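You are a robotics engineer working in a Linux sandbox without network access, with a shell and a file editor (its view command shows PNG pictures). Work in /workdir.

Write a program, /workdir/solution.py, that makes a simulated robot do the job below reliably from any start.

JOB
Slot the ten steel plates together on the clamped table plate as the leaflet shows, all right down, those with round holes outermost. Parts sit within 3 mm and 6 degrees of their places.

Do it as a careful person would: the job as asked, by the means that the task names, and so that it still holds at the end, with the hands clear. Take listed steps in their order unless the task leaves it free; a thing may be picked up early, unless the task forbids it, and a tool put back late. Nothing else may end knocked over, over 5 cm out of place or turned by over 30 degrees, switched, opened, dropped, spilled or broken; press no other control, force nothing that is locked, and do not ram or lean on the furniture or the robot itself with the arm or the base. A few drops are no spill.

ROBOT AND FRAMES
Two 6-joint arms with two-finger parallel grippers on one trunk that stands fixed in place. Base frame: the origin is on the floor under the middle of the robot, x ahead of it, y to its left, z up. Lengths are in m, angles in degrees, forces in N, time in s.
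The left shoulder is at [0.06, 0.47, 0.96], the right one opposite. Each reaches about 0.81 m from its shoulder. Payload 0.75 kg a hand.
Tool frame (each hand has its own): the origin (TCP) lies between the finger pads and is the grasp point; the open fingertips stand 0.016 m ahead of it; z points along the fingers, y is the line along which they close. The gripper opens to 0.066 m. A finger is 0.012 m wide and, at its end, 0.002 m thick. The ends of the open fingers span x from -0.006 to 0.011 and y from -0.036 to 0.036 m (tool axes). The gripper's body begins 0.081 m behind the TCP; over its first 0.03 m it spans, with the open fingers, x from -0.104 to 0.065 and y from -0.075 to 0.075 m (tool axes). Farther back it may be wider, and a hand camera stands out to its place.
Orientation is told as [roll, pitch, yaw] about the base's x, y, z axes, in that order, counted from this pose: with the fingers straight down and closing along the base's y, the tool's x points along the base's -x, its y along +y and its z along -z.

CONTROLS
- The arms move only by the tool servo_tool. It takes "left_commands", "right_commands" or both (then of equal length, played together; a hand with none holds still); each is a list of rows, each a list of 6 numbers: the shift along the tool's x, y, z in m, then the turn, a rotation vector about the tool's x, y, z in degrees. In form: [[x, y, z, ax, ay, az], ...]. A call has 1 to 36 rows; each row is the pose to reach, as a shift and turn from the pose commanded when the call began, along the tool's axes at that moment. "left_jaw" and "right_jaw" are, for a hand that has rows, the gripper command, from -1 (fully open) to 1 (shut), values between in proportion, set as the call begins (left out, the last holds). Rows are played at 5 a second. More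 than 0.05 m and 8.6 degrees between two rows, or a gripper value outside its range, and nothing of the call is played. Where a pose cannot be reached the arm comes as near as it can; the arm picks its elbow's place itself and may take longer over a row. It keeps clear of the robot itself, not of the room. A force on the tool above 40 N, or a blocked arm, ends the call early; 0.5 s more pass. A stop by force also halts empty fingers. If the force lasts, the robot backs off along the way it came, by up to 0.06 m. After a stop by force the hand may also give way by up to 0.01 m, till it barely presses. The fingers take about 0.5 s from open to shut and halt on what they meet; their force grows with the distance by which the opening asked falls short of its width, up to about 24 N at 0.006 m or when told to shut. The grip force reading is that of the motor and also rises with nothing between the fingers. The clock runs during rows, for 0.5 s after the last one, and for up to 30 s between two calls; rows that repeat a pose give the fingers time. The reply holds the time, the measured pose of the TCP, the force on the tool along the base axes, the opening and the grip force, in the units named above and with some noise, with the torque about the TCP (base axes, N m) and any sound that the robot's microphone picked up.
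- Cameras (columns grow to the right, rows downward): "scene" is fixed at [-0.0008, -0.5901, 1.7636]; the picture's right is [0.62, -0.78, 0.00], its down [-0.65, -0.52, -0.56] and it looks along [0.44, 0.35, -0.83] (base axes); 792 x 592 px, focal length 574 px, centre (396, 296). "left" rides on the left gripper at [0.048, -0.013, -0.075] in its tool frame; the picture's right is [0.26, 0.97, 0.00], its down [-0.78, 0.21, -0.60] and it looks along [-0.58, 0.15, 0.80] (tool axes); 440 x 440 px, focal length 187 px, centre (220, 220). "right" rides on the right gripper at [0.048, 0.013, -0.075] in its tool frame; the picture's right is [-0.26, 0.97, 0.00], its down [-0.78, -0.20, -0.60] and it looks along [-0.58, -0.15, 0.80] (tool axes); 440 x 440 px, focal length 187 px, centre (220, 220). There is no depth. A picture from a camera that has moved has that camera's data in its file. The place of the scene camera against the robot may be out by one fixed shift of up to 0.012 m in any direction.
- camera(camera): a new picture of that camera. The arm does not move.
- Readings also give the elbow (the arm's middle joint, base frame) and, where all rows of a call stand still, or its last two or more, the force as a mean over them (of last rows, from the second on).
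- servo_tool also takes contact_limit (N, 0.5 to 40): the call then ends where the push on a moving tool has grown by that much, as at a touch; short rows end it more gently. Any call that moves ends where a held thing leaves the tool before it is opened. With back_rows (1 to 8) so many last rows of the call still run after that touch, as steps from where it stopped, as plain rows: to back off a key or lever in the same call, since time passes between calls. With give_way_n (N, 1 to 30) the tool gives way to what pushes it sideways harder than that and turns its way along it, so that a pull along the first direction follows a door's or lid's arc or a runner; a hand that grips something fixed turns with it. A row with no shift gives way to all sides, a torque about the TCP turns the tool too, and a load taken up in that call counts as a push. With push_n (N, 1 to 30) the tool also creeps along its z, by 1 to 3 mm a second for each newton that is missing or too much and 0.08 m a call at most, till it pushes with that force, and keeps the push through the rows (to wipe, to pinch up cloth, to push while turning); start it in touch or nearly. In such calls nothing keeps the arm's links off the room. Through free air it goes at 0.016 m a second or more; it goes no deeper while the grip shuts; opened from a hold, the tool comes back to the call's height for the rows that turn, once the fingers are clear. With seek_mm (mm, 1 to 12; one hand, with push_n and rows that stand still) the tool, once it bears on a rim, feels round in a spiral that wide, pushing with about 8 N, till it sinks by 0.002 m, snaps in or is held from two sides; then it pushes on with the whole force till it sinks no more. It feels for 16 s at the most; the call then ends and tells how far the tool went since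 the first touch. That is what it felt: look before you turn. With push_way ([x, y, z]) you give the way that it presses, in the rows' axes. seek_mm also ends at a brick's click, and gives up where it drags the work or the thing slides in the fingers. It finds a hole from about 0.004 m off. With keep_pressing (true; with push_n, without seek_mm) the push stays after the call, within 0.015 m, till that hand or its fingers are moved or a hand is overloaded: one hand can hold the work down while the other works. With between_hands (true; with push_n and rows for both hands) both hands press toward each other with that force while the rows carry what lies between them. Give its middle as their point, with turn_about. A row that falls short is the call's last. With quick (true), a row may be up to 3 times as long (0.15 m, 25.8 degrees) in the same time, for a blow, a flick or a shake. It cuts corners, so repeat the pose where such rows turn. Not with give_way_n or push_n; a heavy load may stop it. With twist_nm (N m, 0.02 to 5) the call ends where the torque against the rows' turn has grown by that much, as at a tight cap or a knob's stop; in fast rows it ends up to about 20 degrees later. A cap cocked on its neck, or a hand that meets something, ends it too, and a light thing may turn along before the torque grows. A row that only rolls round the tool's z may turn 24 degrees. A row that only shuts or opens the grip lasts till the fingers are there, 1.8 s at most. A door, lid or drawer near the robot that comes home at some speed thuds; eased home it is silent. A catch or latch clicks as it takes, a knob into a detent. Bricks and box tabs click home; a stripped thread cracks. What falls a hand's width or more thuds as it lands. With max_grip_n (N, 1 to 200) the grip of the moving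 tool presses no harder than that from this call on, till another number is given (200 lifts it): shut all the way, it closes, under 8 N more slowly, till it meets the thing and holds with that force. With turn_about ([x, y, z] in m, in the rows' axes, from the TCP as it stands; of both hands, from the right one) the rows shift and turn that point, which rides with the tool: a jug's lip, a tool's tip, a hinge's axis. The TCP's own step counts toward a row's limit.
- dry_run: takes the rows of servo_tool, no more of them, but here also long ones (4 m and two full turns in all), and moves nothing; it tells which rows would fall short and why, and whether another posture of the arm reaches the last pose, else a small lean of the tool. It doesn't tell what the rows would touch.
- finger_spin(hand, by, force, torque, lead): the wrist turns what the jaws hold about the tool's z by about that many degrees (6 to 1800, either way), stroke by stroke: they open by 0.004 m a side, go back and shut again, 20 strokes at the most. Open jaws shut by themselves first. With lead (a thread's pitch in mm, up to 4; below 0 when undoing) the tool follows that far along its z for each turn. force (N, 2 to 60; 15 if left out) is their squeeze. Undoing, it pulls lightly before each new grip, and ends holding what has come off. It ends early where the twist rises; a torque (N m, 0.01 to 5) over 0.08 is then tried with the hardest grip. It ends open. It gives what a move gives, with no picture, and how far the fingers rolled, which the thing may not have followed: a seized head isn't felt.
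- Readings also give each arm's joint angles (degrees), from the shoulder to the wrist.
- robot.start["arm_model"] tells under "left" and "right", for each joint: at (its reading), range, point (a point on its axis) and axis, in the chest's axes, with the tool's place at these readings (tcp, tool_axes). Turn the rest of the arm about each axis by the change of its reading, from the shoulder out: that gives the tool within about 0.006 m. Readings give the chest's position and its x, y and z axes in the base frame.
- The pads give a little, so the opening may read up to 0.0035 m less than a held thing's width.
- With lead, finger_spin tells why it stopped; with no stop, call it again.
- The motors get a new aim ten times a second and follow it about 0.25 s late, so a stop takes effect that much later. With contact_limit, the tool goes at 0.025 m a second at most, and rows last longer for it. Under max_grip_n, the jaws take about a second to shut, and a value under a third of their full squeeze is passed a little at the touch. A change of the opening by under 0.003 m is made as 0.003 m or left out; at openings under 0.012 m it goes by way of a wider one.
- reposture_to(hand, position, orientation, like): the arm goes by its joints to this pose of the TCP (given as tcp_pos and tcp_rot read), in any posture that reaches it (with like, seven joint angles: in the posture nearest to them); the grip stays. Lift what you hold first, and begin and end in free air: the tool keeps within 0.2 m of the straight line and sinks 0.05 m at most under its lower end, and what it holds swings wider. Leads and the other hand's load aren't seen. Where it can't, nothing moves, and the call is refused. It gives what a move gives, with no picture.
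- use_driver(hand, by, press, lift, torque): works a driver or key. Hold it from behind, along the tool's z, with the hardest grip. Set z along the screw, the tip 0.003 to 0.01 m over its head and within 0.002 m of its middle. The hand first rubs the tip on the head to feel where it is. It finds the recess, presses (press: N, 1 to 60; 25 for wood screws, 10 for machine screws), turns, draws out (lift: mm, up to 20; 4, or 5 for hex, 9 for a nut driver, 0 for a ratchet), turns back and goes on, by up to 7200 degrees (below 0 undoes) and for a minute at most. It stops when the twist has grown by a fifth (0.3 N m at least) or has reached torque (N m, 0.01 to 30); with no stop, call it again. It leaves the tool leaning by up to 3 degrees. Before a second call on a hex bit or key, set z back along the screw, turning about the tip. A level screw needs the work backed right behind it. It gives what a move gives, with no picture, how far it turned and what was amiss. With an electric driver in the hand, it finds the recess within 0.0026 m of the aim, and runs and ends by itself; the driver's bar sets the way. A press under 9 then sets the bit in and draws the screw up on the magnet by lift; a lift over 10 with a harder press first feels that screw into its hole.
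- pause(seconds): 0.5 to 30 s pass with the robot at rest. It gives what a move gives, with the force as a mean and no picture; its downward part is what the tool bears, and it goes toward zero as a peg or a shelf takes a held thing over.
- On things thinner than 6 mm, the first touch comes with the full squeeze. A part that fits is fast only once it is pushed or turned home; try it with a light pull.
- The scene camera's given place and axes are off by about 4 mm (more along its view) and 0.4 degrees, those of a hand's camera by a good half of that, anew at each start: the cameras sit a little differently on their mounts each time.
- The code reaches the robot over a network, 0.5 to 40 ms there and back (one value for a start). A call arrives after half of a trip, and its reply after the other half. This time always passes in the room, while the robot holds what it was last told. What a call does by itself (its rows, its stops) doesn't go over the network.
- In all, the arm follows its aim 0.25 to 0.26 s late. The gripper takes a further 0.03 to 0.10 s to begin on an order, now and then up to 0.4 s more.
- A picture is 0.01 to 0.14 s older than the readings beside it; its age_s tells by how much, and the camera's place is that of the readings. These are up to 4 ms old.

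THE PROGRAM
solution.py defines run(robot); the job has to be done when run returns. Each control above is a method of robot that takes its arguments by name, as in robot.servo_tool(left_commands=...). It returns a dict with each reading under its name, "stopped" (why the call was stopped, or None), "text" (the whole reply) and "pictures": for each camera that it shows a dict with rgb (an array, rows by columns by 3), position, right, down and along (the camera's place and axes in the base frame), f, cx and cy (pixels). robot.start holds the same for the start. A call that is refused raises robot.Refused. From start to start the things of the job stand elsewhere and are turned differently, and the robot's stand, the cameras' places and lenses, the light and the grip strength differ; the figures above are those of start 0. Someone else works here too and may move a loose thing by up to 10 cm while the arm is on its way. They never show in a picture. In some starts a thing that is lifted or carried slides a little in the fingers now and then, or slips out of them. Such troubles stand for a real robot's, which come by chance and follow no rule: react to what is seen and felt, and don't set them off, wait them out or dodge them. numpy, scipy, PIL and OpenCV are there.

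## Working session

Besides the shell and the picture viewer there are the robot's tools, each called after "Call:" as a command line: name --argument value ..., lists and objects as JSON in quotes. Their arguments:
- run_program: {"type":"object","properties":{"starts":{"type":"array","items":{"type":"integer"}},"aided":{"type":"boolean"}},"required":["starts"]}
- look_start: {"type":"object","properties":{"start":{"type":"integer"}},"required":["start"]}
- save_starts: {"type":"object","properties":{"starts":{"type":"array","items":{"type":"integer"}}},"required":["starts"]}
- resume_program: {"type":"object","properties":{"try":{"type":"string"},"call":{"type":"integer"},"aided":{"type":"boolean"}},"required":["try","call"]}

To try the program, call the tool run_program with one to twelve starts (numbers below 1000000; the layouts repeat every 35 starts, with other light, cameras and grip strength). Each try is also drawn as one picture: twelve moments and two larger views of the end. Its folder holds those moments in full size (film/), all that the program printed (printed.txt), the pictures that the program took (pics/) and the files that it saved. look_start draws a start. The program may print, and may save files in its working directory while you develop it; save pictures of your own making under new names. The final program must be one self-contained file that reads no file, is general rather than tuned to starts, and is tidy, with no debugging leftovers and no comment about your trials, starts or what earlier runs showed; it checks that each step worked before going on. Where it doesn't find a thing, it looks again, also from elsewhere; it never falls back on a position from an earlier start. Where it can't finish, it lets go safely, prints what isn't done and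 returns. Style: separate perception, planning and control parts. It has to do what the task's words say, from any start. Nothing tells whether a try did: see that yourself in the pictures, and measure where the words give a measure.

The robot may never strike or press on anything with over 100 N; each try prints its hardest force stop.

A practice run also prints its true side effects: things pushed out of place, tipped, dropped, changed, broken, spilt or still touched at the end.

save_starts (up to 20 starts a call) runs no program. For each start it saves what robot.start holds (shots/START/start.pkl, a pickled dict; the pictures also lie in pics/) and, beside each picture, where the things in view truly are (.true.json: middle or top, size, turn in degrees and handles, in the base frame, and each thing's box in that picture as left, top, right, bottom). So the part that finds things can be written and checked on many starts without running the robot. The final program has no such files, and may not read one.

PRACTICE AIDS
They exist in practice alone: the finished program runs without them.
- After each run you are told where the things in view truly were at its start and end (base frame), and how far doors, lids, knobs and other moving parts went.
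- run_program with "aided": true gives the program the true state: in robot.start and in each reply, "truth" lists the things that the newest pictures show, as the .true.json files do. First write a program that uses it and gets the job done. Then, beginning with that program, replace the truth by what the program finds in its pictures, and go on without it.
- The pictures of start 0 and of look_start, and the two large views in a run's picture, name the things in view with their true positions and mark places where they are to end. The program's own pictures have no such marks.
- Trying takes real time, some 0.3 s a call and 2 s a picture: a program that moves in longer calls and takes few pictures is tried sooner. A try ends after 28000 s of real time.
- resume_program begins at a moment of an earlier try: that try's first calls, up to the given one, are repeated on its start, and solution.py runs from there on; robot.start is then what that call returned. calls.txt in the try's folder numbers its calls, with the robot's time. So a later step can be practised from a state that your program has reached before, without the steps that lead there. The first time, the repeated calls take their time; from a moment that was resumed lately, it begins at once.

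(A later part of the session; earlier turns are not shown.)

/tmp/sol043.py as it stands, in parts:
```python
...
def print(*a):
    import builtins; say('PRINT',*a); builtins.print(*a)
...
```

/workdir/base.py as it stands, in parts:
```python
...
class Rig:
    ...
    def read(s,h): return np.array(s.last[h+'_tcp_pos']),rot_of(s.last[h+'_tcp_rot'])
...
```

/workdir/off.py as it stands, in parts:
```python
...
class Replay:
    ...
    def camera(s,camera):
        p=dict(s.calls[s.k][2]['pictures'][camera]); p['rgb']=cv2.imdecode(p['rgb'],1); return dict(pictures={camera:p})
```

View /tmp/m.png

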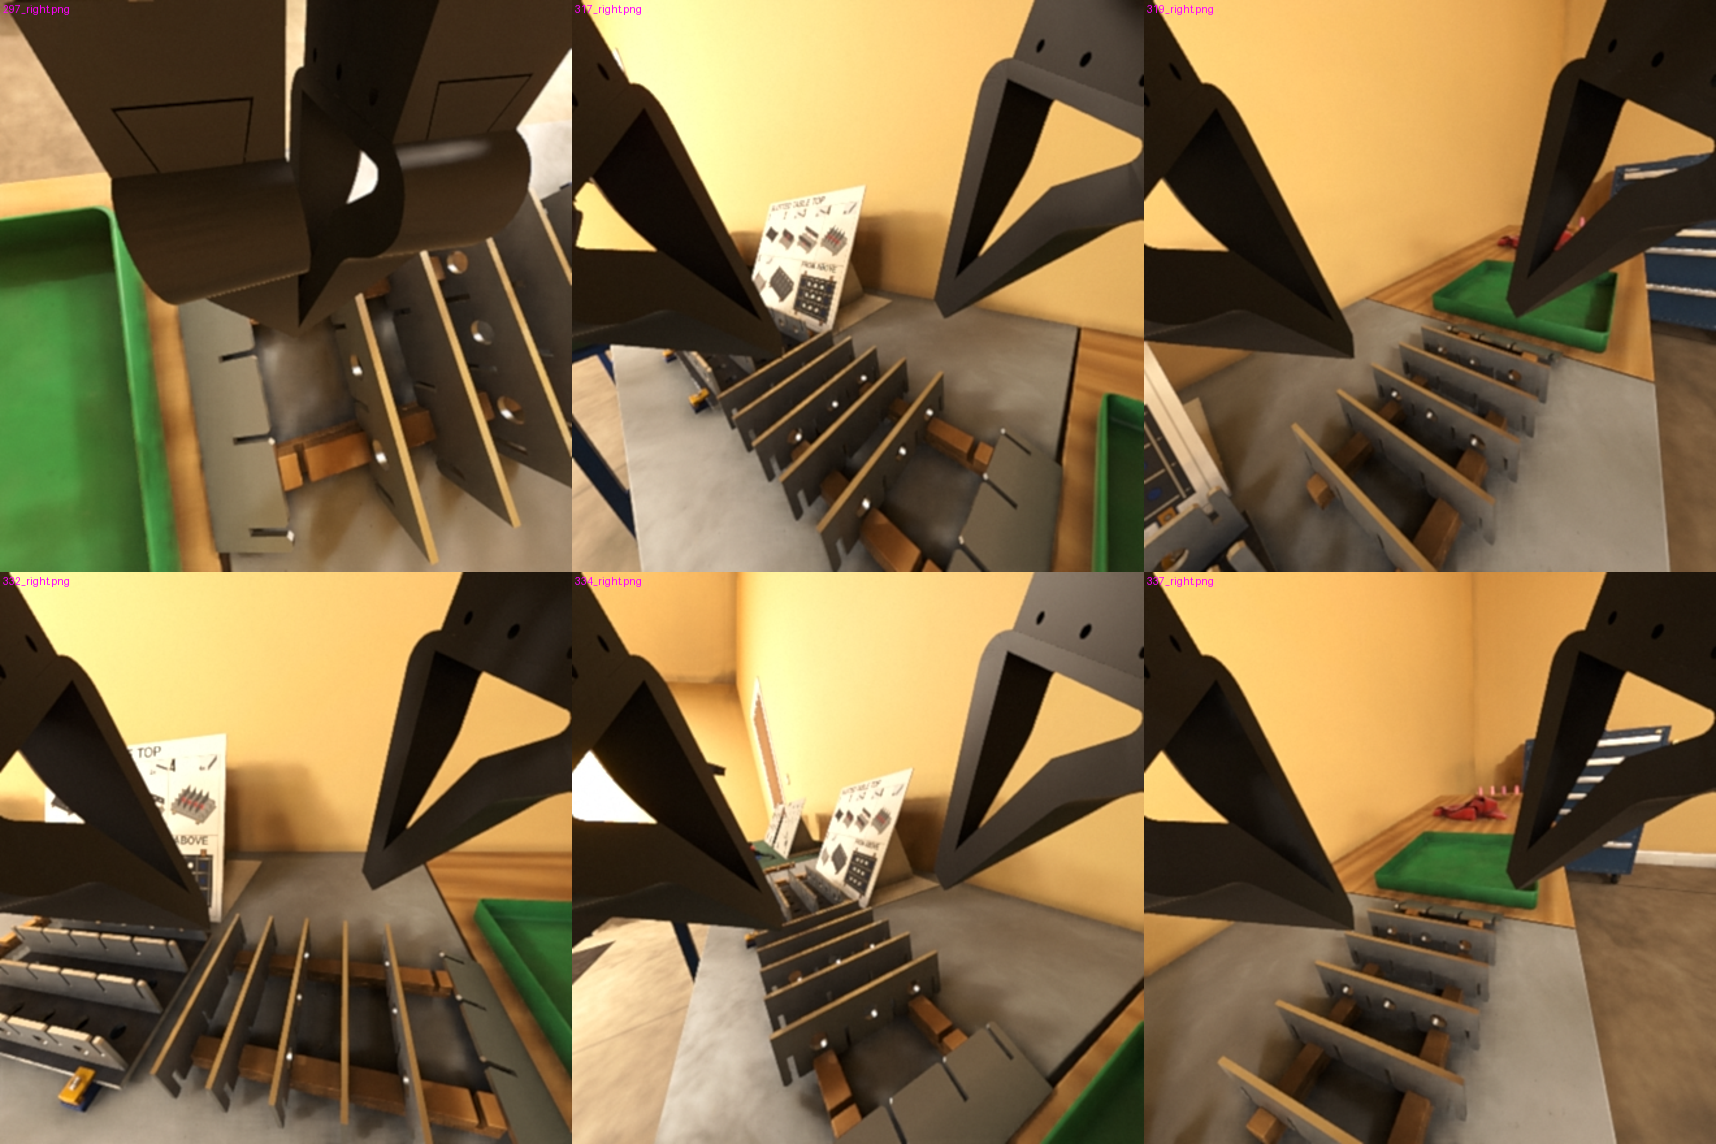

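```bash
cd /workdir && P=runs/058_start229/pics; python3 mont.py /tmp/m.png 4 1.0 $P/349_right.png $P/351_right.png $P/376_right.png $P/392_right.png $P/394_right.png $P/420_right.png $P/437_right.png $P/463_right.png $P/496_right.png $P/522_right.png $P/552_right.png $P/554_right.png; cat src/e_plan.py; cat inj_resume.py; cat mk.sh
```

```text
# ======================================================================================
# Planning: grips, tilts and places. A hand leans along the plate, toward its shoulder
# ======================================================================================
UP = np.array([0.0, 0.0, 1.0])
GRIP_DEPTH, FORK = 0.004, 0.013


def skin(corners, step):
    """Points all over the surface of a convex solid."""
    points = []
    for a, b, c in corners[ConvexHull(corners).simplices]:
        count = int(max(np.linalg.norm(b - a), np.linalg.norm(c - a)) / step) + 1
        points += [a + ((b - a) * i + (c - a) * j) / count for i in range(count + 1) for j in range(count + 1 - i)]
    points = np.array(points)
    return points[np.unique(np.round(points / step), axis=0, return_index=True)[1]]


FINGER_SKIN = skin(FINGER, 0.003)
BODY_SKIN = np.vstack([skin(piece, 0.008) for piece in GRIPPER_BODY])


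def gripper_skin(tool, width):
    return apply(tool, np.vstack([(FINGER_SKIN + (0, width / 2, 0)) * (1, side, 1) for side in (-1, 1)] + [BODY_SKIN]))


def clearance(points, plates):
    """How far the points stay from the plates."""
    gaps = [np.abs(apply(inverse(plate.world), points) - (0, 0, HEIGHT / 2)) - (plate.length / 2, THICK / 2, HEIGHT / 2)
            for plate in plates]
    return min([np.linalg.norm(np.maximum(gap, 0), axis=1).min() for gap in gaps] + [1.0])


def leaning(lean):
    """The tool leaning in a plate's plane, its camera on the upper side."""
    return turn('y', lean) @ turn('z', 180 * (lean < 0)) @ FINGERS_DOWN


def grip_pose(offset, lean, tilt=0, depth=GRIP_DEPTH):
    """The tool on a plate's top edge."""
    return turn('x', tilt) @ shift(offset, 0, HEIGHT - depth) @ leaning(lean)


def way_to(arm, place):
    """Toward which end of a plate the arm's shoulder lies: 1 or -1."""
    return np.sign(apply(inverse(place), arm.kinematics.shoulder)[0])


def side_to(arm, place):
    """On which face's side of a plate, stood upright, the arm's shoulder lies: 1 or -1."""
    return np.sign(apply(inverse(righted(place)), arm.kinematics.shoulder)[1])


def least_tilt(arm, tool_at, start=0, bend=BENT):
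    """The least tilt at which the arm reaches tool_at(tilt)."""
    for tilt in np.arange(start, 45, 0.5):
        if arm.reaches(tool_at(tilt), bend):
            return tilt
    raise Trouble('a place is out of the %s arm\'s reach' % arm.hand)


def braced_tilt(arm, tool_at):
    """The tilt at which the arm reaches tool_at(tilt) with its shoulder as it stands."""
    shoulder, low, high = arm.angles[1], -35.0, 40.0
    for _ in range(16):
        tilt = (low + high) / 2
        low, high = (tilt, high) if arm.bends(tool_at(tilt))[0] > shoulder else (low, tilt)
    return high


def wrist_pose(arm, tool_at, wanted):
    """The pose tool_at(*values) nearest to the wanted values that leaves the shoulder and the elbow as they stand."""
    values = np.array(wanted, float)
    for _ in range(5):
        here = arm.bends(tool_at(*values))
        slopes = np.array([arm.bends(tool_at(*(values + step))) - here for step in np.eye(len(values))]).T
        values += np.linalg.lstsq(slopes, arm.angles[[SHOULDER, ELBOW]] - here, rcond=None)[0]
    return tool_at(*values)


def tilting(arm, place, pivot=0.0):
    """A function that gives a plate's place tilted toward the arm's shoulder, about a line at the pivot's height."""
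    side = side_to(arm, place)
    return lambda tilt: place @ shift(z=pivot) @ turn('x', -side * tilt) @ shift(z=-pivot)


def in_reach(arm, place, grip, start=0, bend=BENT, pivot=0.0):
    """The place of a plate held by this grip, tilted as far as the reach calls for."""
    tilted = tilting(arm, place, pivot)
    return tilted(least_tilt(arm, lambda tilt: tilted(tilt) @ grip, start, bend))


def choose_grip(arm, place, offset, leans):
    """The first lean, and the least tilt away from the shoulder, that lift a plate without wringing the wrist."""
    def room(choice):
        grip = grip_pose(offset, *choice)
        tools = [in_reach(arm, shift(z=height) @ righted(place), grip) @ grip for height in (0, 0.09)]
        return min(0, *(arm.wrist_room(tool, 73) for tool in tools))

    return max([(np.sign(offset) * lean, side_to(arm, place) * tilt) for tilt in (0, 3, 5) for lean in leans], key=room)


def edge_grip(arm, upright, offset, leans, gap, others):
    """A grip, if any, astride the long edges of a fallen plate with this gap under it. The frame is its upright one."""
    tilts = [tilt for tilt in range(0, 17, 4) if HEIGHT * tilt * DEG <= gap]
    for tilt, lean in sorted(product(tilts, leans), key=sum):
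        grip = grip_pose(offset, way_to(arm, upright) * lean, depth=min(0.014 + gap, 0.019))
        tool = tilting(arm, upright, HEIGHT / 2)(tilt) @ grip
        if arm.at_ease(tool, STRETCHED) and all(clearance(gripper_skin(tool, span), others) for span in (HEIGHT, 0.06)):
            return grip
    return None


# Routes for dragging a fallen plate: ahead of the table plate and to the arm's side of it, its near end's heading.
# A long one ends on the near clamp or, from behind those that stand, beside the table plate.
HAULS = {LONG: [[(-0.068, 0.020, 110), (-0.081, 0.074, 120)], [(0.060, 0.170, 90), (0.042, 0.265, 95)]],
         SHORT: [[(-0.050, 0.085, 160)]]}


def near_ends(arm, table, plate):
    """Where along a fallen plate to take it by its end near the arm. Clear of the clamps and the rack comes first."""
    def room(end):
        aside = abs(apply(inverse(table) @ plate.world, (end, 0, HEIGHT / 2))[1])
        return min(abs(aside - CLAMPS_ASIDE), abs(aside - RACK_BAR_ASIDE), 0.024)

    ends = way_to(arm, plate.world) * (plate.length / 2 - np.array([0.02, 0.009, 0.035, 0.048]))
    return sorted(ends, key=room, reverse=True)


def haul_route(arm, table, plate, others):
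    """The places through which a plate can be dragged until its middle is in reach, unless the others bar the way."""
    way, middle = way_to(arm, plate.world), apply(inverse(table) @ plate.world, MIDDLE)
    along = (inverse(table) @ plate.world)[:2, 0] * way
    lying = turn('z', -np.arctan2(along[1], along[0]) / DEG) @ shift(*-middle[:2]) @ inverse(table) @ plate.world
    for route in HAULS[plate.length]:
        places = [table @ shift(ahead, arm.side * aside) @ turn('z', arm.side * heading) @ lying
                  for ahead, aside, heading in route]
        passed = [heeled(between(a, b, share), way * plate.length / 2, 8)
                  for a, b in zip([plate.world] + places, places) for share in (0.4, 0.7, 1)]
        if all(clearance(apply(place, plate.shape.points) + UP * THICK, others) for place in passed):
            return places
    return None


def heeled(place, end, degrees):
    """A lying plate's place with one end (its x) raised while the other stays down."""
    heel, axis = apply(place, (-end, 0, HEIGHT / 2)), np.cross(np.sign(end) * place[:3, 0], UP)
    return change(np.r_[heel, axis * degrees * DEG]) @ pose(-heel) @ place


def drawn_in(arm, place, degrees):
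    """A lying plate's place in the hand, swung about the wrist: broadside to the shoulder, then so far toward it."""
    wrist = apply(arm.tool, arm.kinematics.wrist)
    along, across, _ = apply(inverse(righted(place)), arm.kinematics.shoulder)
    spun = turn('z', -np.arctan(along / across) / DEG) @ pose(-wrist) @ place
    return change(np.r_[wrist, spun[:3, 0] * np.sign(across) * degrees * DEG]) @ spun


def turned_like(arm, place, wanted):
    """A held plate's place once the wrist alone has turned it as in the wanted place."""
    wrist = apply(arm.tool, arm.kinematics.wrist)
    return pose(wrist, wanted[:3, :3] @ place[:3, :3].T) @ pose(-wrist) @ place


def seats_in_order(table):
    """The places with the length of their plate and whether it is holed, in the leaflet's order."""
    long = [table @ shift(x) @ turn('z', 90) for x in LONG_SEATS]
    short = [table @ shift(0, y) for y in SHORT_SEATS]
    return ([(long[k], LONG, k in (0, 3)) for k in (2, 1, 3, 0)]
            + [(short[k], SHORT, k in (0, 5)) for k in (1, 4, 3, 2, 0, 5)])


def station_on(table):
    """Where a short plate can hang across the long ones, between their slots, in reach of both hands."""
    return table @ shift(z=HEIGHT / 2)


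def offer_place(table, seat):
    """Where one hand holds a plate up for the other: over the table plate's near side, parallel to its seat."""
    return pose(apply(table, (-0.07, 0, 0.14)), seat[:3, :3])


def aloft(arm, place):
    """A plate that lies as in this place, but high in front of the arm, where it can be turned any way."""
    return pose(arm.kinematics.shoulder + (0.41, -0.25 * arm.side, 0.03), place[:3, :3]) @ shift(z=-HEIGHT / 2)


def perched(seat, tilt, across, height):
    """A long plate tilted toward the seat's y, with the low edge of its tabs at this place over the slots."""
    return seat @ shift(0, across, height) @ turn('x', -tilt) @ shift(0, -THICK / 2, TAB_DEPTH)


TAB_EDGES = np.array([(x, THICK / 2, -TAB_DEPTH) for x in (-TAB_AT, TAB_AT)])


def tab_edges(place, seat):
    """Where the low edges of a long plate's two tabs lie in the seat's frame."""
    return apply(inverse(seat) @ place, TAB_EDGES)


def standing(place, seat):
    """Where a long plate that rests tilted on the table plate comes to stand when it is pushed upright."""
    edges = tab_edges(place, seat)
    run = edges[1] - edges[0]
    return perched(seat @ shift(*edges.mean(0)[:2]) @ turn('z', np.arctan2(run[1], run[0]) / DEG), 0, 0, 0)


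def fork_tip(place, offset, lean, across, depth):
    """The place for the tip of the finger on a plate's y side, that far from the plate's middle and below its top."""
    return place @ shift(offset - 0.016 * np.sin(lean * DEG), across, HEIGHT - depth)


def fork_pose(arm, tip, lean, pads):
    """The tool with a finger at this tip. Its lean and tilt and the tip's place along the plate (mm) give way."""
    def tool_at(lean, tilt, along=0):
        finger = tip @ turn('x', -tilt) @ shift(along / 1000, -FORK / 2) @ leaning(lean)
        return finger @ shift(z=-0.016) @ inverse(pads)

    return wrist_pose(arm, tool_at, (lean, braced_tilt(arm, lambda tilt: tool_at(lean, tilt)), 0))


def watching(target, heading, pitch, distance):
    """A tool pose from which the hand's camera sees a point past the open fingers."""
    return pose(target) @ turn('z', heading) @ turn('y', -pitch) @ FINGERS_DOWN @ shift(-0.015, 0, -distance)


def watch_pose(arm, seat, tool, plate):
    """A near pose for this arm to see a plate's face from, all the way from the other hand's tool pose to its seat."""
    target = apply(seat, (-0.02 * np.sign(inverse(plate.local)[0, 3]), 0, HEIGHT / 2))
    normal = seat[:3, 1] * np.sign(seat[:3, 1] @ (target - arm.kinematics.shoulder))
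    face = np.arctan2(normal[1], normal[0]) / DEG
    aside = np.sign(np.cross(normal, target - arm.kinematics.shoulder)[2])
    busy = np.vstack([gripper_skin(tool, 0.03)[::3], apply(tool @ plate.local, plate.shape.points[::20])])
    busy = cKDTree(np.vstack([busy, busy - UP * 0.04, busy - UP * 0.08]))

    def clear(watcher):
        return busy.query(gripper_skin(watcher, OPEN)[::3], distance_upper_bound=0.1)[0].min() > 0.04

    for distance in np.arange(0.13, 0.35, 0.02):
        for swerve, pitch in ((25, 40), (35, 35), (10, 45), (35, 45), (45, 45)):
            watcher = watching(target, face + aside * swerve, pitch, distance)
            if arm.at_ease(watcher) and clear(watcher):
                return watcher
    raise Trouble('no place for the %s hand to watch from' % arm.hand)


def rest_pose(arm):
    """In front of the arm's shoulder, out of the other hand's way."""
    return pose(arm.kinematics.shoulder + (0.34, -0.17 * arm.side, 0.04)) @ turn('z', -30 * arm.side) @ FINGERS_DOWN


def aside_pose(arm):
    """Out of the scene camera's way."""
    return pose(arm.kinematics.shoulder + (0.23, 0.24 * arm.side, 0.11)) @ turn('z', 45 * arm.side) @ FINGERS_DOWN


# Where to look for plates: ahead of the table plate and to the arm's side of it, heading inward, pitch
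FIRST_LOOKS = [(0, 0.09, 0, 20), (0, 0.24, 0, 38), (0, 0.33, 55, 35), (0, 0.27, -40, 32)]
FURTHER_LOOKS = [[(0, 0.28, 25, 25), (0, 0.36, 75, 40), (-0.03, 0.3, -55, 30)],
                 [(-0.12, 0.1, 0, 15), (-0.1, 0.3, 0, 15), (0, 0.46, 0, 25), (0.06, 0.3, 10, 35)]]


def survey_poses(arm, table, looks):
    tools = [watching(table[:3, 3] + (ahead, arm.side * aside, 0.03), -arm.side * heading, pitch, 0.19)
             for ahead, aside, heading, pitch in looks]
    return [tool for tool in tools if arm.at_ease(tool)]


def overlook_pose(arm, table):
    """A pose from which the hand's camera sees the grid from the arm's own side."""
    return watching(table[:3, 3] + (0, arm.side * 0.06, 0.03), -arm.side * 50, 28, 0.17)
ARM_MODEL={'left': {'at': [51.78, 16.46, 0.0, 77.24, 0.03, 87.04, 51.68], 'range': [[-175.0, 175.0], [-104.0, 70.0], [0.0, 0.0], [2.0, 178.0], [-175.0, 175.0], [-105.0, 126.0], [-175.0, 175.0]], 'point': [[0.06, 0.47, -0.048], [0.06, 0.47, 0.0], [0.06, 0.47, 0.0], [0.1479, 0.3583, 0.2708], [0.2714, 0.2016, 0.2579], [0.3332, 0.1232, 0.2514], [0.3323, 0.1242, 0.1467]], 'axis': [[0.0, 0.0, -1.0], [0.7856, 0.6187, 0.0], [0.0, 0.0, 0.0], [0.7856, 0.6187, 0.0], [-0.6175, 0.784, 0.0646], [0.7856, 0.6188, -0.0005], [0.0084, -0.0099, 0.9999]], 'slides': [False, False, False, False, False, False, False], 'tcp': [0.3316, 0.1251, 0.0517], 'tool_axes': [[-1.0, 0.0008, 0.0076], [0.0009, 1.0, 0.0099], [-0.0076, 0.0099, -0.9999]]}, 'right': {'at': [-47.55, 2.33, 0.0, 90.96, -0.01, 88.83, -47.6], 'range': [[-175.0, 175.0], [-104.0, 70.0], [0.0, 0.0], [2.0, 178.0], [-175.0, 175.0], [-105.0, 126.0], [-175.0, 175.0]], 'point': [[0.06, -0.47, -0.0481], [0.06, -0.47, 0.0], [0.06, -0.47, 0.0], [0.1084, -0.5229, 0.2973], [0.2432, -0.6702, 0.2858], [0.3106, -0.7439, 0.2801], [0.308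, -0.741, 0.1754]], 'axis': [[0.0, 0.0, 1.0], [0.7378, 0.675, 0.0], [0.0, 0.0, 0.0], [0.7378, 0.675, 0.0], [0.6739, -0.7366, -0.0574], [0.7378, 0.675, -0.0001], [-0.025, 0.0272, -0.9993]], 'slides': [False, False, False, False, False, False, False], 'tcp': [0.3057, -0.7385, 0.0805], 'tool_axes': [[-0.9997, -0.0004, 0.0242], [0.0002, 0.9996, 0.0272], [-0.0242, 0.0272, -0.9993]]}}

_init=Job.__init__
def init(j,robot):
    robot.start=dict(robot.start); say('start keys',list(robot.start)); robot.start.setdefault('arm_model',ARM_MODEL)
    pics={}
    for c in ('left','right','scene'): pics.update(robot.camera(camera=c)['pictures'])
    robot.start['pictures']=pics; _init(j,robot)
Job.__init__=init
STOP=[4]
def do(j):
    s=j.sight; s.table=Frame(pose((0.58,0.005,0.754)),shape=TABLE_SHAPE); seats=seats_in_order(s.table.world)
    things=[t for t in TRUTH if 'centre' in t and ('long' in t['name'] or 'short' in t['name'])]; say([(t['name'],t['centre'],t['tilt']) for t in things])
    for seat,length,holed in seats:
        if any(np.linalg.norm(apply(seat,MIDDLE)-t['centre'])<0.006 for t in things):
            p=Plate(seat,length,holed); p.seat=seat; s.plates.append(p); j.done.append(p)
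    for t in things:
        if t['tilt']>45:
            L='long' in t['name']; j.upset=[Plate(pose((*t['centre'][:2],0.748))@turn('z',90*L)@shift(y=0.02),LONG if L else SHORT,'holed' in t['name'])]
    s.plates+=[Plate(pose((*t['centre'][:2],0.748))@turn('z',90),LONG) for t in things if 'long' in t['name'] and t['tilt']<9 and t['centre'][1]>0.29]
    j.find_plates(); n=len(j.done)
    j.seats=seats
    while j.open_seats and len(j.done)<STOP[0]: j.fill_next()
    j.rest()
Job.do=do
#!/bin/bash
if [ "$1" = final ]; then cat src/[a-g]_*.py > solution.py; else cat src/[a-g]_*.py dbg.py dbg_run.py "$@" > solution.py; fi
python3 -m pyflakes solution.py 2>/dev/null | head
python3 -c "import runpy; runpy.run_path('solution.py')['run']; print('imports')"
```

View /tmp/m.png

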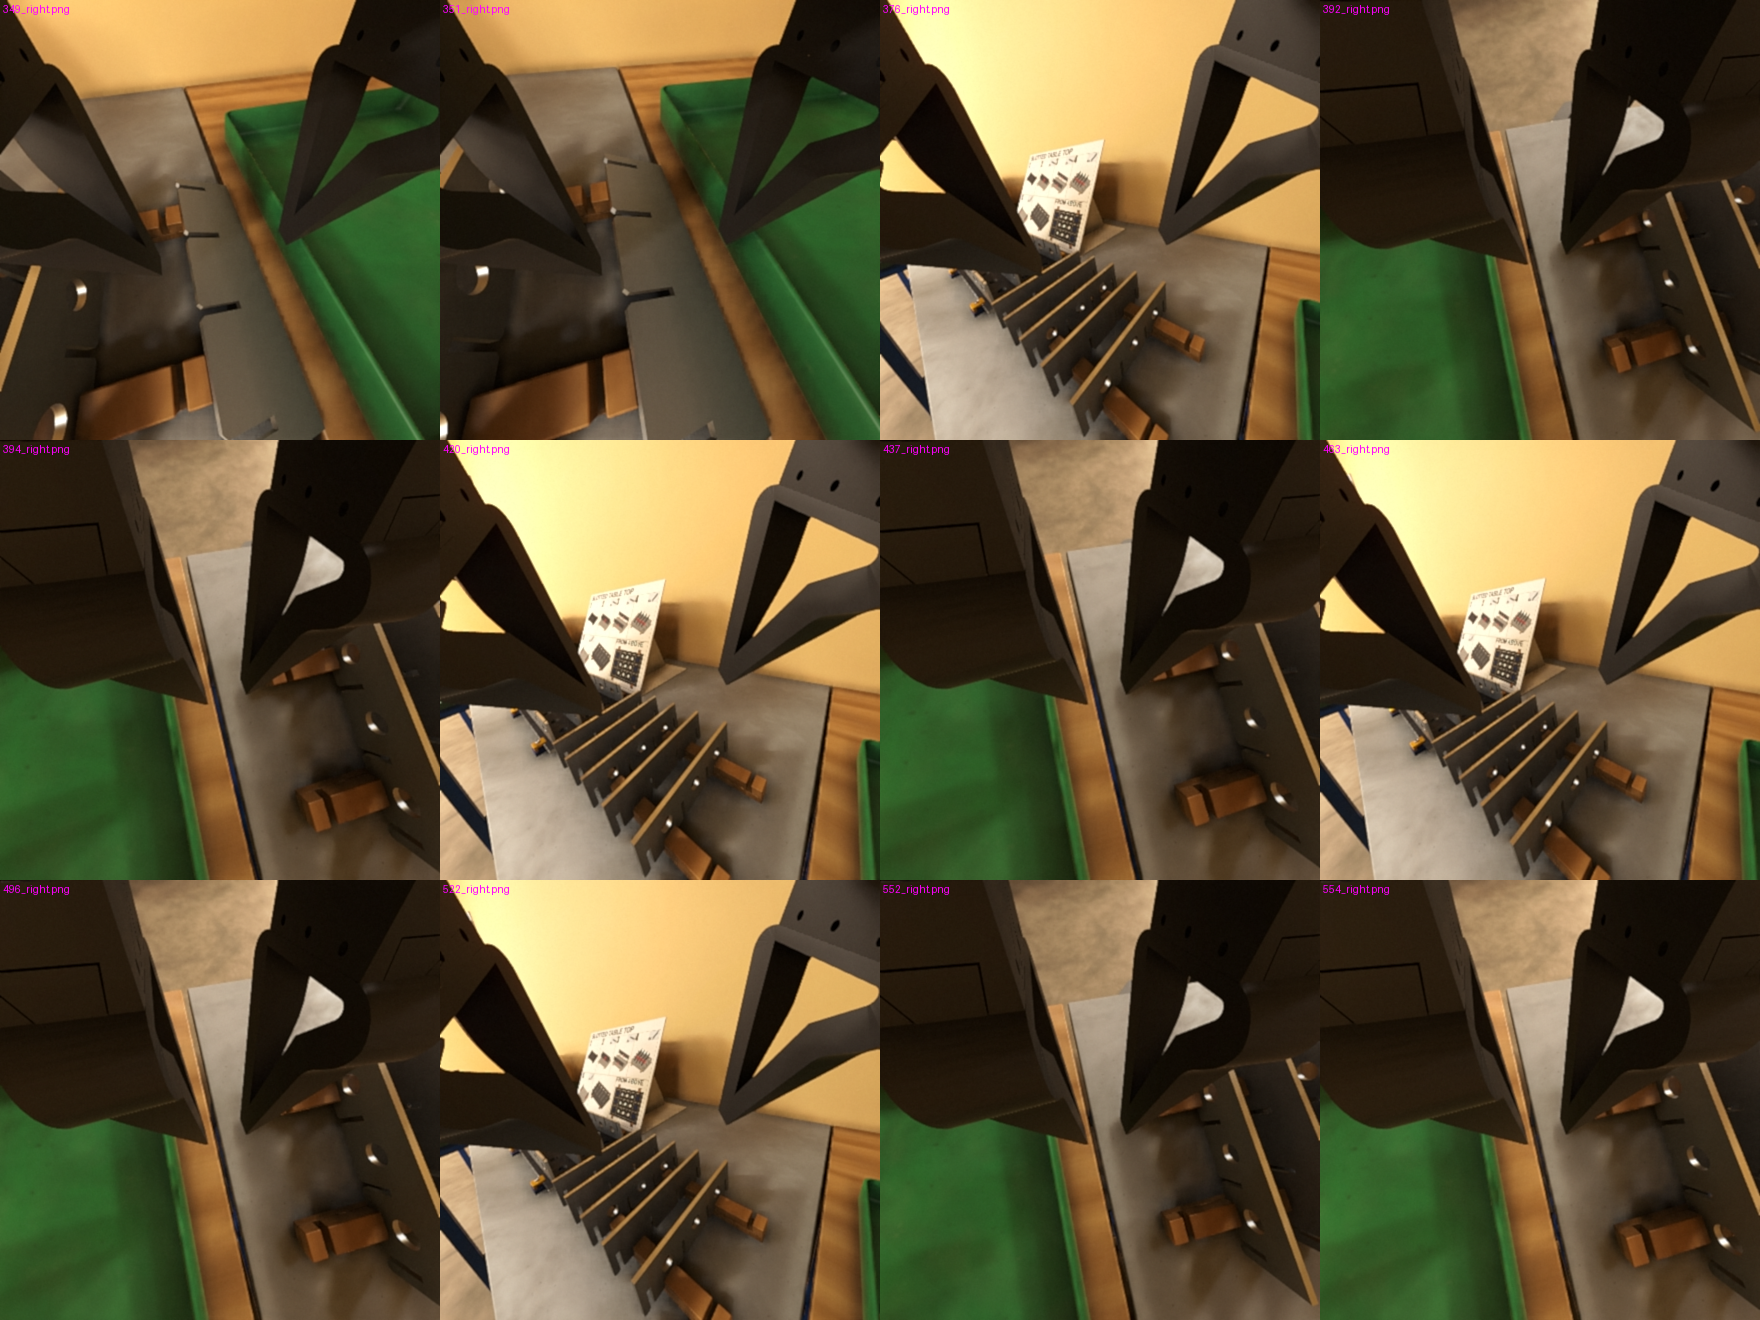

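```bash
cd /workdir && cat > solution.py <<'E'
def show(robot, tag, r):
    print(tag, r['right_tcp_pos'], r['right_tcp_rot'], r['right_width'], r['right_wrist_force'], r['text'][-120:].replace('\n', ' | '))
    r = robot.camera(camera='right')
    for t in r.get('truth', []):
        if ('short' in t['name'] and t['centre'][1] < -0.4) or 'tray' in t['name']:
            print('   ', str(t)[:260])
def run(robot):
    show(robot, 'start', robot.start)
    for jaw in (-0.7, -0.45, -0.2, 0.2, 1, -1):
        show(robot, jaw, robot.servo_tool(right_commands=[[0]*6]*3, right_jaw=jaw))
E
```

```text
(no output)
```

Call:
resume_program --try "058_start229" --call 311 --aided true

```text
start 229: the program ran to its end; ended at 669 s after 13 calls; force stops 0; side effects: slot short on the floor; picture: runs/060_start229/film.png
truly, at the start (base frame, m): long holed plate middle [0.606, 0.31, 0.77], turned -90.0 degrees; long plain rib middle [0.502, 0.31, 0.77], turned -90.0 degrees; long plain rib middle [0.658, 0.31, 0.77], turned -90.0 degrees; long holed plate middle [0.554, 0.31, 0.77], turned -90.0 degrees; short holed plate middle [0.58, -0.277, 0.773], turned 0.0 degrees; short plain rib middle [0.58, -0.185, 0.773], turned 0.0 degrees; short plain rib middle [0.58, -0.231, 0.773], turned 0.0 degrees; short plain rib middle [0.58, -0.323, 0.773], turned 0.0 degrees; short plain rib middle [0.58, -0.415, 0.773], turned 0.0 degrees; short holed plate middle [0.58, -0.369, 0.773], turned 0.0 degrees; silver nozzle middle [0.45, 0.82, 0.897], turned -90.0 degrees; red tray middle [0.48, 0.67, 0.752], turned -90.0 degrees; burnt insulator middle [0.43, 0.93, 0.746], turned -90.0 degrees; green tray middle [0.6, -0.625, 0.757], turned -90.0 degrees
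truly, at the end (base frame, m): long holed plate middle [0.655, 0.005, 0.776], turned -90.0 degrees; long plain rib middle [0.555, 0.006, 0.776], turned -90.0 degrees; long plain rib middle [0.605, 0.005, 0.776], turned -90.0 degrees; long holed plate middle [0.505, 0.006, 0.776], turned -90.0 degrees; short holed plate middle [0.58, -0.277, 0.773], turned 0.0 degrees; short plain rib middle [0.58, -0.185, 0.773], turned 0.0 degrees; short plain rib middle [0.58, -0.231, 0.773], turned 0.0 degrees; short plain rib middle [0.58, -0.323, 0.773], turned 0.0 degrees; short holed plate middle [0.58, -0.369, 0.773], turned 0.0 degrees; green tray middle [0.601, -0.634, 0.757], turned -90.0 degrees
: -90.0, 'tilt': 0, 'foot_top_z': [0.74, 0.775]}
-0.45 [0.5826, -0.4533, 0.7587] [-4.4, 2.4, -0.6] 0.048 [-7.9, 0.1, 4.0] 70.0, -180.0] | chest position: [-0.0001, -0.0001, 0.9601] | chest axes: [[1.0, 0.0, 0.0], [0.0, 1.0, 0.0], [0.0, 0.0, 1.0]]
    {'name': 'short plain rib', 'centre': [0.583, -0.452, 0.751], 'size': [0.17, 0.004, 0.05], 'yaw': 0.0, 'tilt': 114, 'foot_top_z': [0.739, 0.763]}
    {'name': 'green tray', 'centre': [0.601, -0.632, 0.757], 'size': [0.26, 0.3, 0.035], 'yaw': -90.0, 'tilt': 0, 'foot_top_z': [0.74, 0.775]}
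-0.2 [0.5827, -0.4516, 0.7587] [-4.4, 2.4, -0.4] 0.0419 [-8.9, 0.4, 6.4] .0] | chest position: [-0.0003, 0.0, 0.9601] | chest axes: [[1.0, 0.0, 0.0002], [0.0, 1.0, -0.0001], [-0.0002, 0.0001, 1.0]]
    {'name': 'short plain rib', 'centre': [0.583, -0.453, 0.752], 'size': [0.17, 0.004, 0.05], 'yaw': 0.0, 'tilt': 119, 'foot_top_z': [0.738, 0.765]}
    {'name': 'green tray', 'centre': [0.601, -0.632, 0.757], 'size': [0.26, 0.3, 0.035], 'yaw': -90.0, 'tilt': 0, 'foot_top_z': [0.74, 0.775]}
0.2 [0.5843, -0.4565, 0.7612] [-4.7, 2.1, -0.4] 0.0268 [-2.4, -0.2, 4.8] 180.0] | chest position: [-0.0002, -0.0001, 0.9601] | chest axes: [[1.0, 0.0, 0.0001], [0.0, 1.0, 0.0], [-0.0001, 0.0, 1.0]]
    {'name': 'short plain rib', 'centre': [0.584, -0.458, 0.758], 'size': [0.17, 0.004, 0.05], 'yaw': 0.0, 'tilt': 142, 'foot_top_z': [0.738, 0.779]}
    {'name': 'green tray', 'centre': [0.601, -0.632, 0.757], 'size': [0.26, 0.3, 0.035], 'yaw': -90.0, 'tilt': 0, 'foot_top_z': [0.74, 0.775]}
1 [0.5838, -0.4702, 0.7591] [-5.6, 2.3, -0.7] 0.0039 [-6.3, -7.4, 2.9] 180.0] | chest position: [-0.0001, -0.0002, 0.9601] | chest axes: [[1.0, 0.0, 0.0], [0.0, 1.0, 0.0002], [0.0, -0.0002, 1.0]]
    {'name': 'short plain rib', 'centre': [0.583, -0.471, 0.76], 'size': [0.17, 0.004, 0.05], 'yaw': 0.0, 'tilt': 179, 'foot_top_z': [0.734, 0.785]}
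    {'name': 'green tray', 'centre': [0.601, -0.632, 0.757], 'size': [0.26, 0.3, 0.035], 'yaw': -90.0, 'tilt': 0, 'foot_top_z': [0.74, 0.775]}
-1 [0.5841, -0.4537, 0.759] [-4.5, 2.1, -0.5] 0.0658 [-1.6, -0.4, 1.5] ] | chest position: [-0.0001, -0.0001, 0.9601] | chest axes: [[1.0, 0.0, 0.0], [0.0, 1.0, 0.0], [0.0, 0.0, 1.0]] | heard: thud
    {'name': 'short plain rib', 'centre': [0.581, -0.475, 0.086], 'size': [0.17, 0.004, 0.05], 'yaw': -62.0, 'tilt': 94, 'foot_top_z': [0.0, 0.172]}
    {'name': 'green tray', 'centre': [0.601, -0.634, 0.757], 'size': [0.26, 0.3, 0.035], 'yaw': -90.0, 'tilt': 0, 'foot_top_z': [0.74, 0.775]}
```

```bash
cd /workdir && cat > solution.py <<'E'
def show(robot, tag, r):
    s = '%s %s %s w %s f %s' % (tag, r['right_tcp_pos'], r['right_tcp_rot'], r['right_width'], r['right_wrist_force'])
    r = robot.camera(camera='right')
    for t in r.get('truth', []):
        if ('short' in t['name'] and t['centre'][1] < -0.4):
            s += ' | %s %s %s' % (t['centre'], t['tilt'], t['foot_top_z'])
    print(s)
def run(robot):
    show(robot, 'start', robot.start)
    show(robot, 'narrow', robot.servo_tool(right_commands=[[0]*6]*3, right_jaw=-0.75))
    for k in range(3):
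        show(robot, 'down', robot.servo_tool(right_commands=[[0,0,0.003,0,0,0]]*3))
    for jaw in (-0.45, -0.1, 1):
        show(robot, jaw, robot.servo_tool(right_commands=[[0]*6]*3, right_jaw=jaw))
E
sed -n 1,202p src/a_head.py | grep -n "fallen\|def upright\|def righted" -A4 | head -60
```

```text
91:def righted(place, pivot=0.0):
92-    """A plate's place with its tilt taken out, about a line at the pivot's height."""
93-    return place @ shift(z=pivot) @ turn('x', tilt_of(place)) @ shift(z=-pivot)
94-
95-
```

Call:
resume_program --try "058_start229" --call 311 --aided true

```text
start 229: the program ran to its end; ended at 669 s after 15 calls; force stops 0; side effects: slot short is still touched; picture: runs/061_start229/film.png
truly, at the start (base frame, m): long holed plate middle [0.606, 0.31, 0.77], turned -90.0 degrees; long plain rib middle [0.502, 0.31, 0.77], turned -90.0 degrees; long plain rib middle [0.658, 0.31, 0.77], turned -90.0 degrees; long holed plate middle [0.554, 0.31, 0.77], turned -90.0 degrees; short holed plate middle [0.58, -0.277, 0.773], turned 0.0 degrees; short plain rib middle [0.58, -0.185, 0.773], turned 0.0 degrees; short plain rib middle [0.58, -0.231, 0.773], turned 0.0 degrees; short plain rib middle [0.58, -0.323, 0.773], turned 0.0 degrees; short plain rib middle [0.58, -0.415, 0.773], turned 0.0 degrees; short holed plate middle [0.58, -0.369, 0.773], turned 0.0 degrees; silver nozzle middle [0.45, 0.82, 0.897], turned -90.0 degrees; red tray middle [0.48, 0.67, 0.752], turned -90.0 degrees; burnt insulator middle [0.43, 0.93, 0.746], turned -90.0 degrees; green tray middle [0.6, -0.625, 0.757], turned -90.0 degrees
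truly, at the end (base frame, m): long holed plate middle [0.655, 0.005, 0.776], turned -90.0 degrees; long plain rib middle [0.555, 0.006, 0.776], turned -90.0 degrees; long plain rib middle [0.605, 0.005, 0.776], turned -90.0 degrees; long holed plate middle [0.505, 0.006, 0.776], turned -90.0 degrees; short holed plate middle [0.58, -0.277, 0.773], turned 0.0 degrees; short plain rib middle [0.58, -0.185, 0.773], turned 0.0 degrees; short plain rib middle [0.58, -0.231, 0.773], turned 0.0 degrees; short plain rib middle [0.58, -0.323, 0.773], turned 0.0 degrees; short plain rib middle [0.584, -0.471, 0.762], turned 0.0 degrees; short holed plate middle [0.58, -0.369, 0.773], turned 0.0 degrees; green tray middle [0.601, -0.632, 0.757], turned -90.0 degrees
start [0.5826, -0.4509, 0.7597] [-4.4, 2.4, -0.4] w 0.0657 f [-9.4, 1.6, 4.2] | [0.583, -0.452, 0.751] 114 [0.739, 0.763]
narrow [0.5826, -0.4531, 0.7589] [-4.4, 2.4, -0.5] w 0.0578 f [-7.2, -0.3, 3.2] | [0.583, -0.452, 0.751] 114 [0.739, 0.763]
down [0.5825, -0.4534, 0.7569] [-4.4, 2.4, -0.5] w 0.0578 f [-8.3, -0.8, 5.4] | [0.583, -0.452, 0.751] 114 [0.739, 0.763]
down [0.5826, -0.4534, 0.7568] [-4.4, 2.3, -0.3] w 0.0576 f [-9.1, -0.3, 8.2] | [0.583, -0.452, 0.751] 114 [0.739, 0.763]
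down [0.5829, -0.4535, 0.7567] [-4.4, 2.3, 0.0] w 0.0578 f [-13.5, 0.6, 11.7] | [0.583, -0.452, 0.751] 114 [0.739, 0.763]
-0.45 [0.5835, -0.4527, 0.7563] [-4.3, 2.2, -0.1] w 0.049 f [-5.8, 1.4, 12.5] | [0.583, -0.452, 0.751] 114 [0.739, 0.763]
-0.1 [0.585, -0.4553, 0.7567] [-4.4, 2.0, -0.3] w 0.035 f [1.2, 0.5, 4.5] | [0.584, -0.455, 0.757] 134 [0.738, 0.776]
1 [0.5856, -0.4701, 0.7571] [-5.3, 1.9, -0.8] w 0.0036 f [1.0, -7.6, 0.0] | [0.584, -0.471, 0.762] 179 [0.737, 0.788]
```

```bash
cd /workdir && cp solution_v42_final.py solution.py; P=runs/061_start229/pics; ls $P | grep right.png | tr '\n' ' '; python3 mont.py /tmp/m.png 3 1.3 $(ls $P/*right.png | tail -4) ; grep -n "def fallen" -B22 -A22 src/d_sight.py src/b_track.py | cut -d- -f3- | head -90
```

```text
356_right.png 358_right.png 360_right.png 362_right.png 364_right.png 366_right.png 368_right.png 370_right.png     def __init__(self, local, length, holed=False):
        super().__init__(local, shape=PLATE_SHAPES[length, holed])
        self.length, self.holed = length, holed
        self.seat, self.parked, self.likely = None, False, True

    def set_holed(self, holed):
        self.holed, self.shape = holed, PLATE_SHAPES[self.length, holed]

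    def attach(self, parent):
        world = self.world
        self.parent, self.local = parent, inverse(parent.world) @ world if parent else world

    def face(self, place):
        """Of the plate's two like frames, take the one that is turned least from this place."""
        if self.world[:3, 0] @ place[:3, 0] < 0:
            self.local = self.local @ turn('z', 180)

    @property
    def corners(self):
        return [(x, 0, 0) for x in (-self.length / 2, self.length / 2)]

    @property
src/d_sight.py:32:    def fallen(self):
        return abs(tilt_of(self.world)) > 45

    @property
    def upright(self):
        """The plate's place, were it stood up about its middle."""
        return righted(self.world, HEIGHT / 2)

    @property
    def down(self):
        """Whether both ends of the plate are right down in its seat."""
        offsets = apply(inverse(self.seat) @ self.world, self.corners) - self.corners
        return np.abs(offsets[:, :2]).max() < 0.0035 and offsets[:, 2].max() < 0.0025

    def overlaps(self, other):
        along, across, _ = np.abs(apply(inverse(other.world) @ self.world, [(0, 0, HEIGHT)])[0])
        return self.fallen == other.fallen and across < 0.015 and along < (self.length + other.length) / 2 - 0.01

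    def abreast(self, other):
        """Whether two plates stand side by side, as in one rack."""
        along, _, up = np.abs(apply(inverse(other.world) @ self.world, self.corners)).T
        return np.abs(along - other.length / 2).max() < 0.012 and up.max() < 0.005
```

View /tmp/m.png

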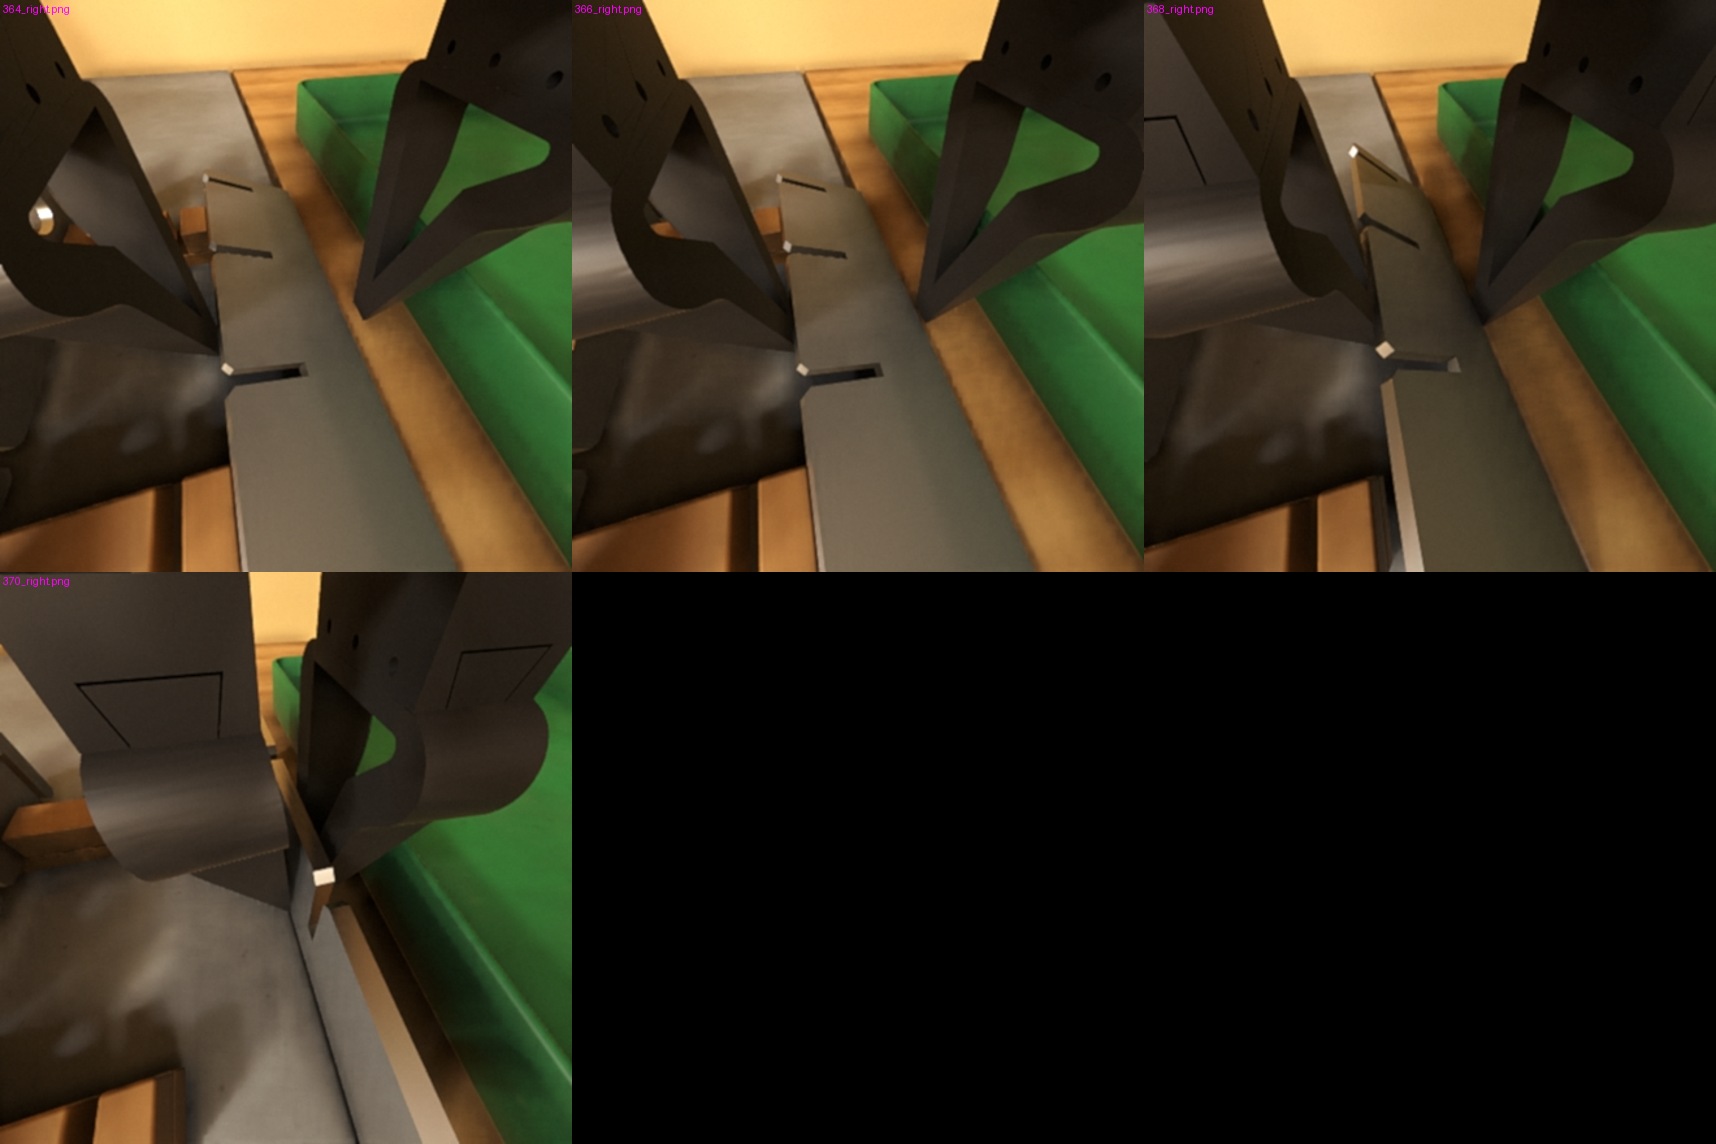

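```bash
cd /workdir && cat > solution.py <<'E'
def show(robot, tag, r):
    s = '%s %s %s w %s f %s' % (tag, r['right_tcp_pos'], r['right_tcp_rot'], r['right_width'], r['right_wrist_force'])
    r = robot.camera(camera='right')
    for t in r.get('truth', []):
        if (('short' in t['name'] or 'green' in t['name']) and t['centre'][1] < -0.4):
            s += ' | %s %s %s' % (t['centre'], t['tilt'], t['foot_top_z'])
    print(s)
def run(robot):
    show(robot, 'tilt', robot.servo_tool(right_commands=[[0,0,0,-a,0,0] for a in (3,6,9,12,12,12)], right_jaw=-0.85, turn_about=[0,-0.03,0.016]))
    for jaw in (-0.45, -0.1, 1):
        show(robot, jaw, robot.servo_tool(right_commands=[[0]*6]*3, right_jaw=jaw))
    show(robot, 'up', robot.servo_tool(right_commands=[[0,0,-0.01*a,0,0,0] for a in range(1,9)]))
E
```

```text
(no output)
```

Call:
resume_program --try "058_start229" --call 311 --aided true

```text
start 229: the program ran to its end; ended at 673 s after 10 calls; force stops 0; side effects: slot short is still touched; picture: runs/062_start229/film.png
truly, at the start (base frame, m): long holed plate middle [0.606, 0.31, 0.77], turned -90.0 degrees; long plain rib middle [0.502, 0.31, 0.77], turned -90.0 degrees; long plain rib middle [0.658, 0.31, 0.77], turned -90.0 degrees; long holed plate middle [0.554, 0.31, 0.77], turned -90.0 degrees; short holed plate middle [0.58, -0.277, 0.773], turned 0.0 degrees; short plain rib middle [0.58, -0.185, 0.773], turned 0.0 degrees; short plain rib middle [0.58, -0.231, 0.773], turned 0.0 degrees; short plain rib middle [0.58, -0.323, 0.773], turned 0.0 degrees; short plain rib middle [0.58, -0.415, 0.773], turned 0.0 degrees; short holed plate middle [0.58, -0.369, 0.773], turned 0.0 degrees; silver nozzle middle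 [0.45, 0.82, 0.897], turned -90.0 degrees; red tray middle [0.48, 0.67, 0.752], turned -90.0 degrees; burnt insulator middle [0.43, 0.93, 0.746], turned -90.0 degrees; green tray middle [0.6, -0.625, 0.757], turned -90.0 degrees
truly, at the end (base frame, m): long holed plate middle [0.655, 0.005, 0.776], turned -90.0 degrees; long plain rib middle [0.555, 0.006, 0.776], turned -90.0 degrees; long plain rib middle [0.605, 0.005, 0.776], turned -90.0 degrees; long holed plate middle [0.505, 0.006, 0.776], turned -90.0 degrees; short holed plate middle [0.58, -0.277, 0.773], turned 0.0 degrees; short plain rib middle [0.58, -0.185, 0.773], turned 0.0 degrees; short plain rib middle [0.58, -0.231, 0.773], turned 0.0 degrees; short plain rib middle [0.58, -0.323, 0.773], turned 0.0 degrees; short plain rib middle [0.576, -0.463, 0.784], turned 0.0 degrees; short holed plate middle [0.58, -0.369, 0.773], turned 0.0 degrees; green tray middle [0.601, -0.638, 0.757], turned -90.0 degrees
tilt [0.5836, -0.4532, 0.7613] [7.8, 2.5, -0.1] w 0.0603 f [-4.5, 1.7, 2.6] | [0.583, -0.452, 0.751] 114 [0.739, 0.763] | [0.601, -0.638, 0.757] 0 [0.74, 0.775]
-0.45 [0.5837, -0.4522, 0.7616] [7.8, 2.5, -0.2] w 0.0491 f [0.6, 3.3, 2.8] | [0.583, -0.452, 0.751] 114 [0.739, 0.763] | [0.601, -0.638, 0.757] 0 [0.74, 0.775]
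-0.1 [0.5838, -0.4483, 0.7632] [8.1, 2.4, -0.1] w 0.0396 f [-2.9, 4.9, 7.6] | [0.583, -0.452, 0.751] 116 [0.738, 0.764] | [0.601, -0.638, 0.757] 0 [0.74, 0.775]
1 [0.5865, -0.444, 0.7731] [8.3, 1.6, 0.4] w 0.0207 f [-5.7, 6.4, 15.3] | [0.585, -0.454, 0.755] 128 [0.738, 0.772] | [0.601, -0.638, 0.757] 0 [0.74, 0.775]
up [0.5779, -0.4691, 0.8153] [7.5, 5.2, -0.4] w 0.0036 f [-0.4, 0.0, -7.3] | [0.576, -0.463, 0.784] 168 [0.758, 0.809] | [0.601, -0.638, 0.757] 0 [0.74, 0.775]
```

```bash
cd /workdir && python3 - <<'E'
s=open('solution.py').read()
s=s.replace("    for jaw in (-0.45, -0.1, 1):","    show(robot, 'down', robot.servo_tool(right_commands=[[0,-0.001,0.005,0,0,0],[0,-0.002,0.010,0,0,0],[0,-0.002,0.010,0,0,0]], right_jaw=-0.7))\n    for jaw in (-0.45, -0.1, 1):")
open('solution.py','w').write(s)
E
```

```text
(no output)
```

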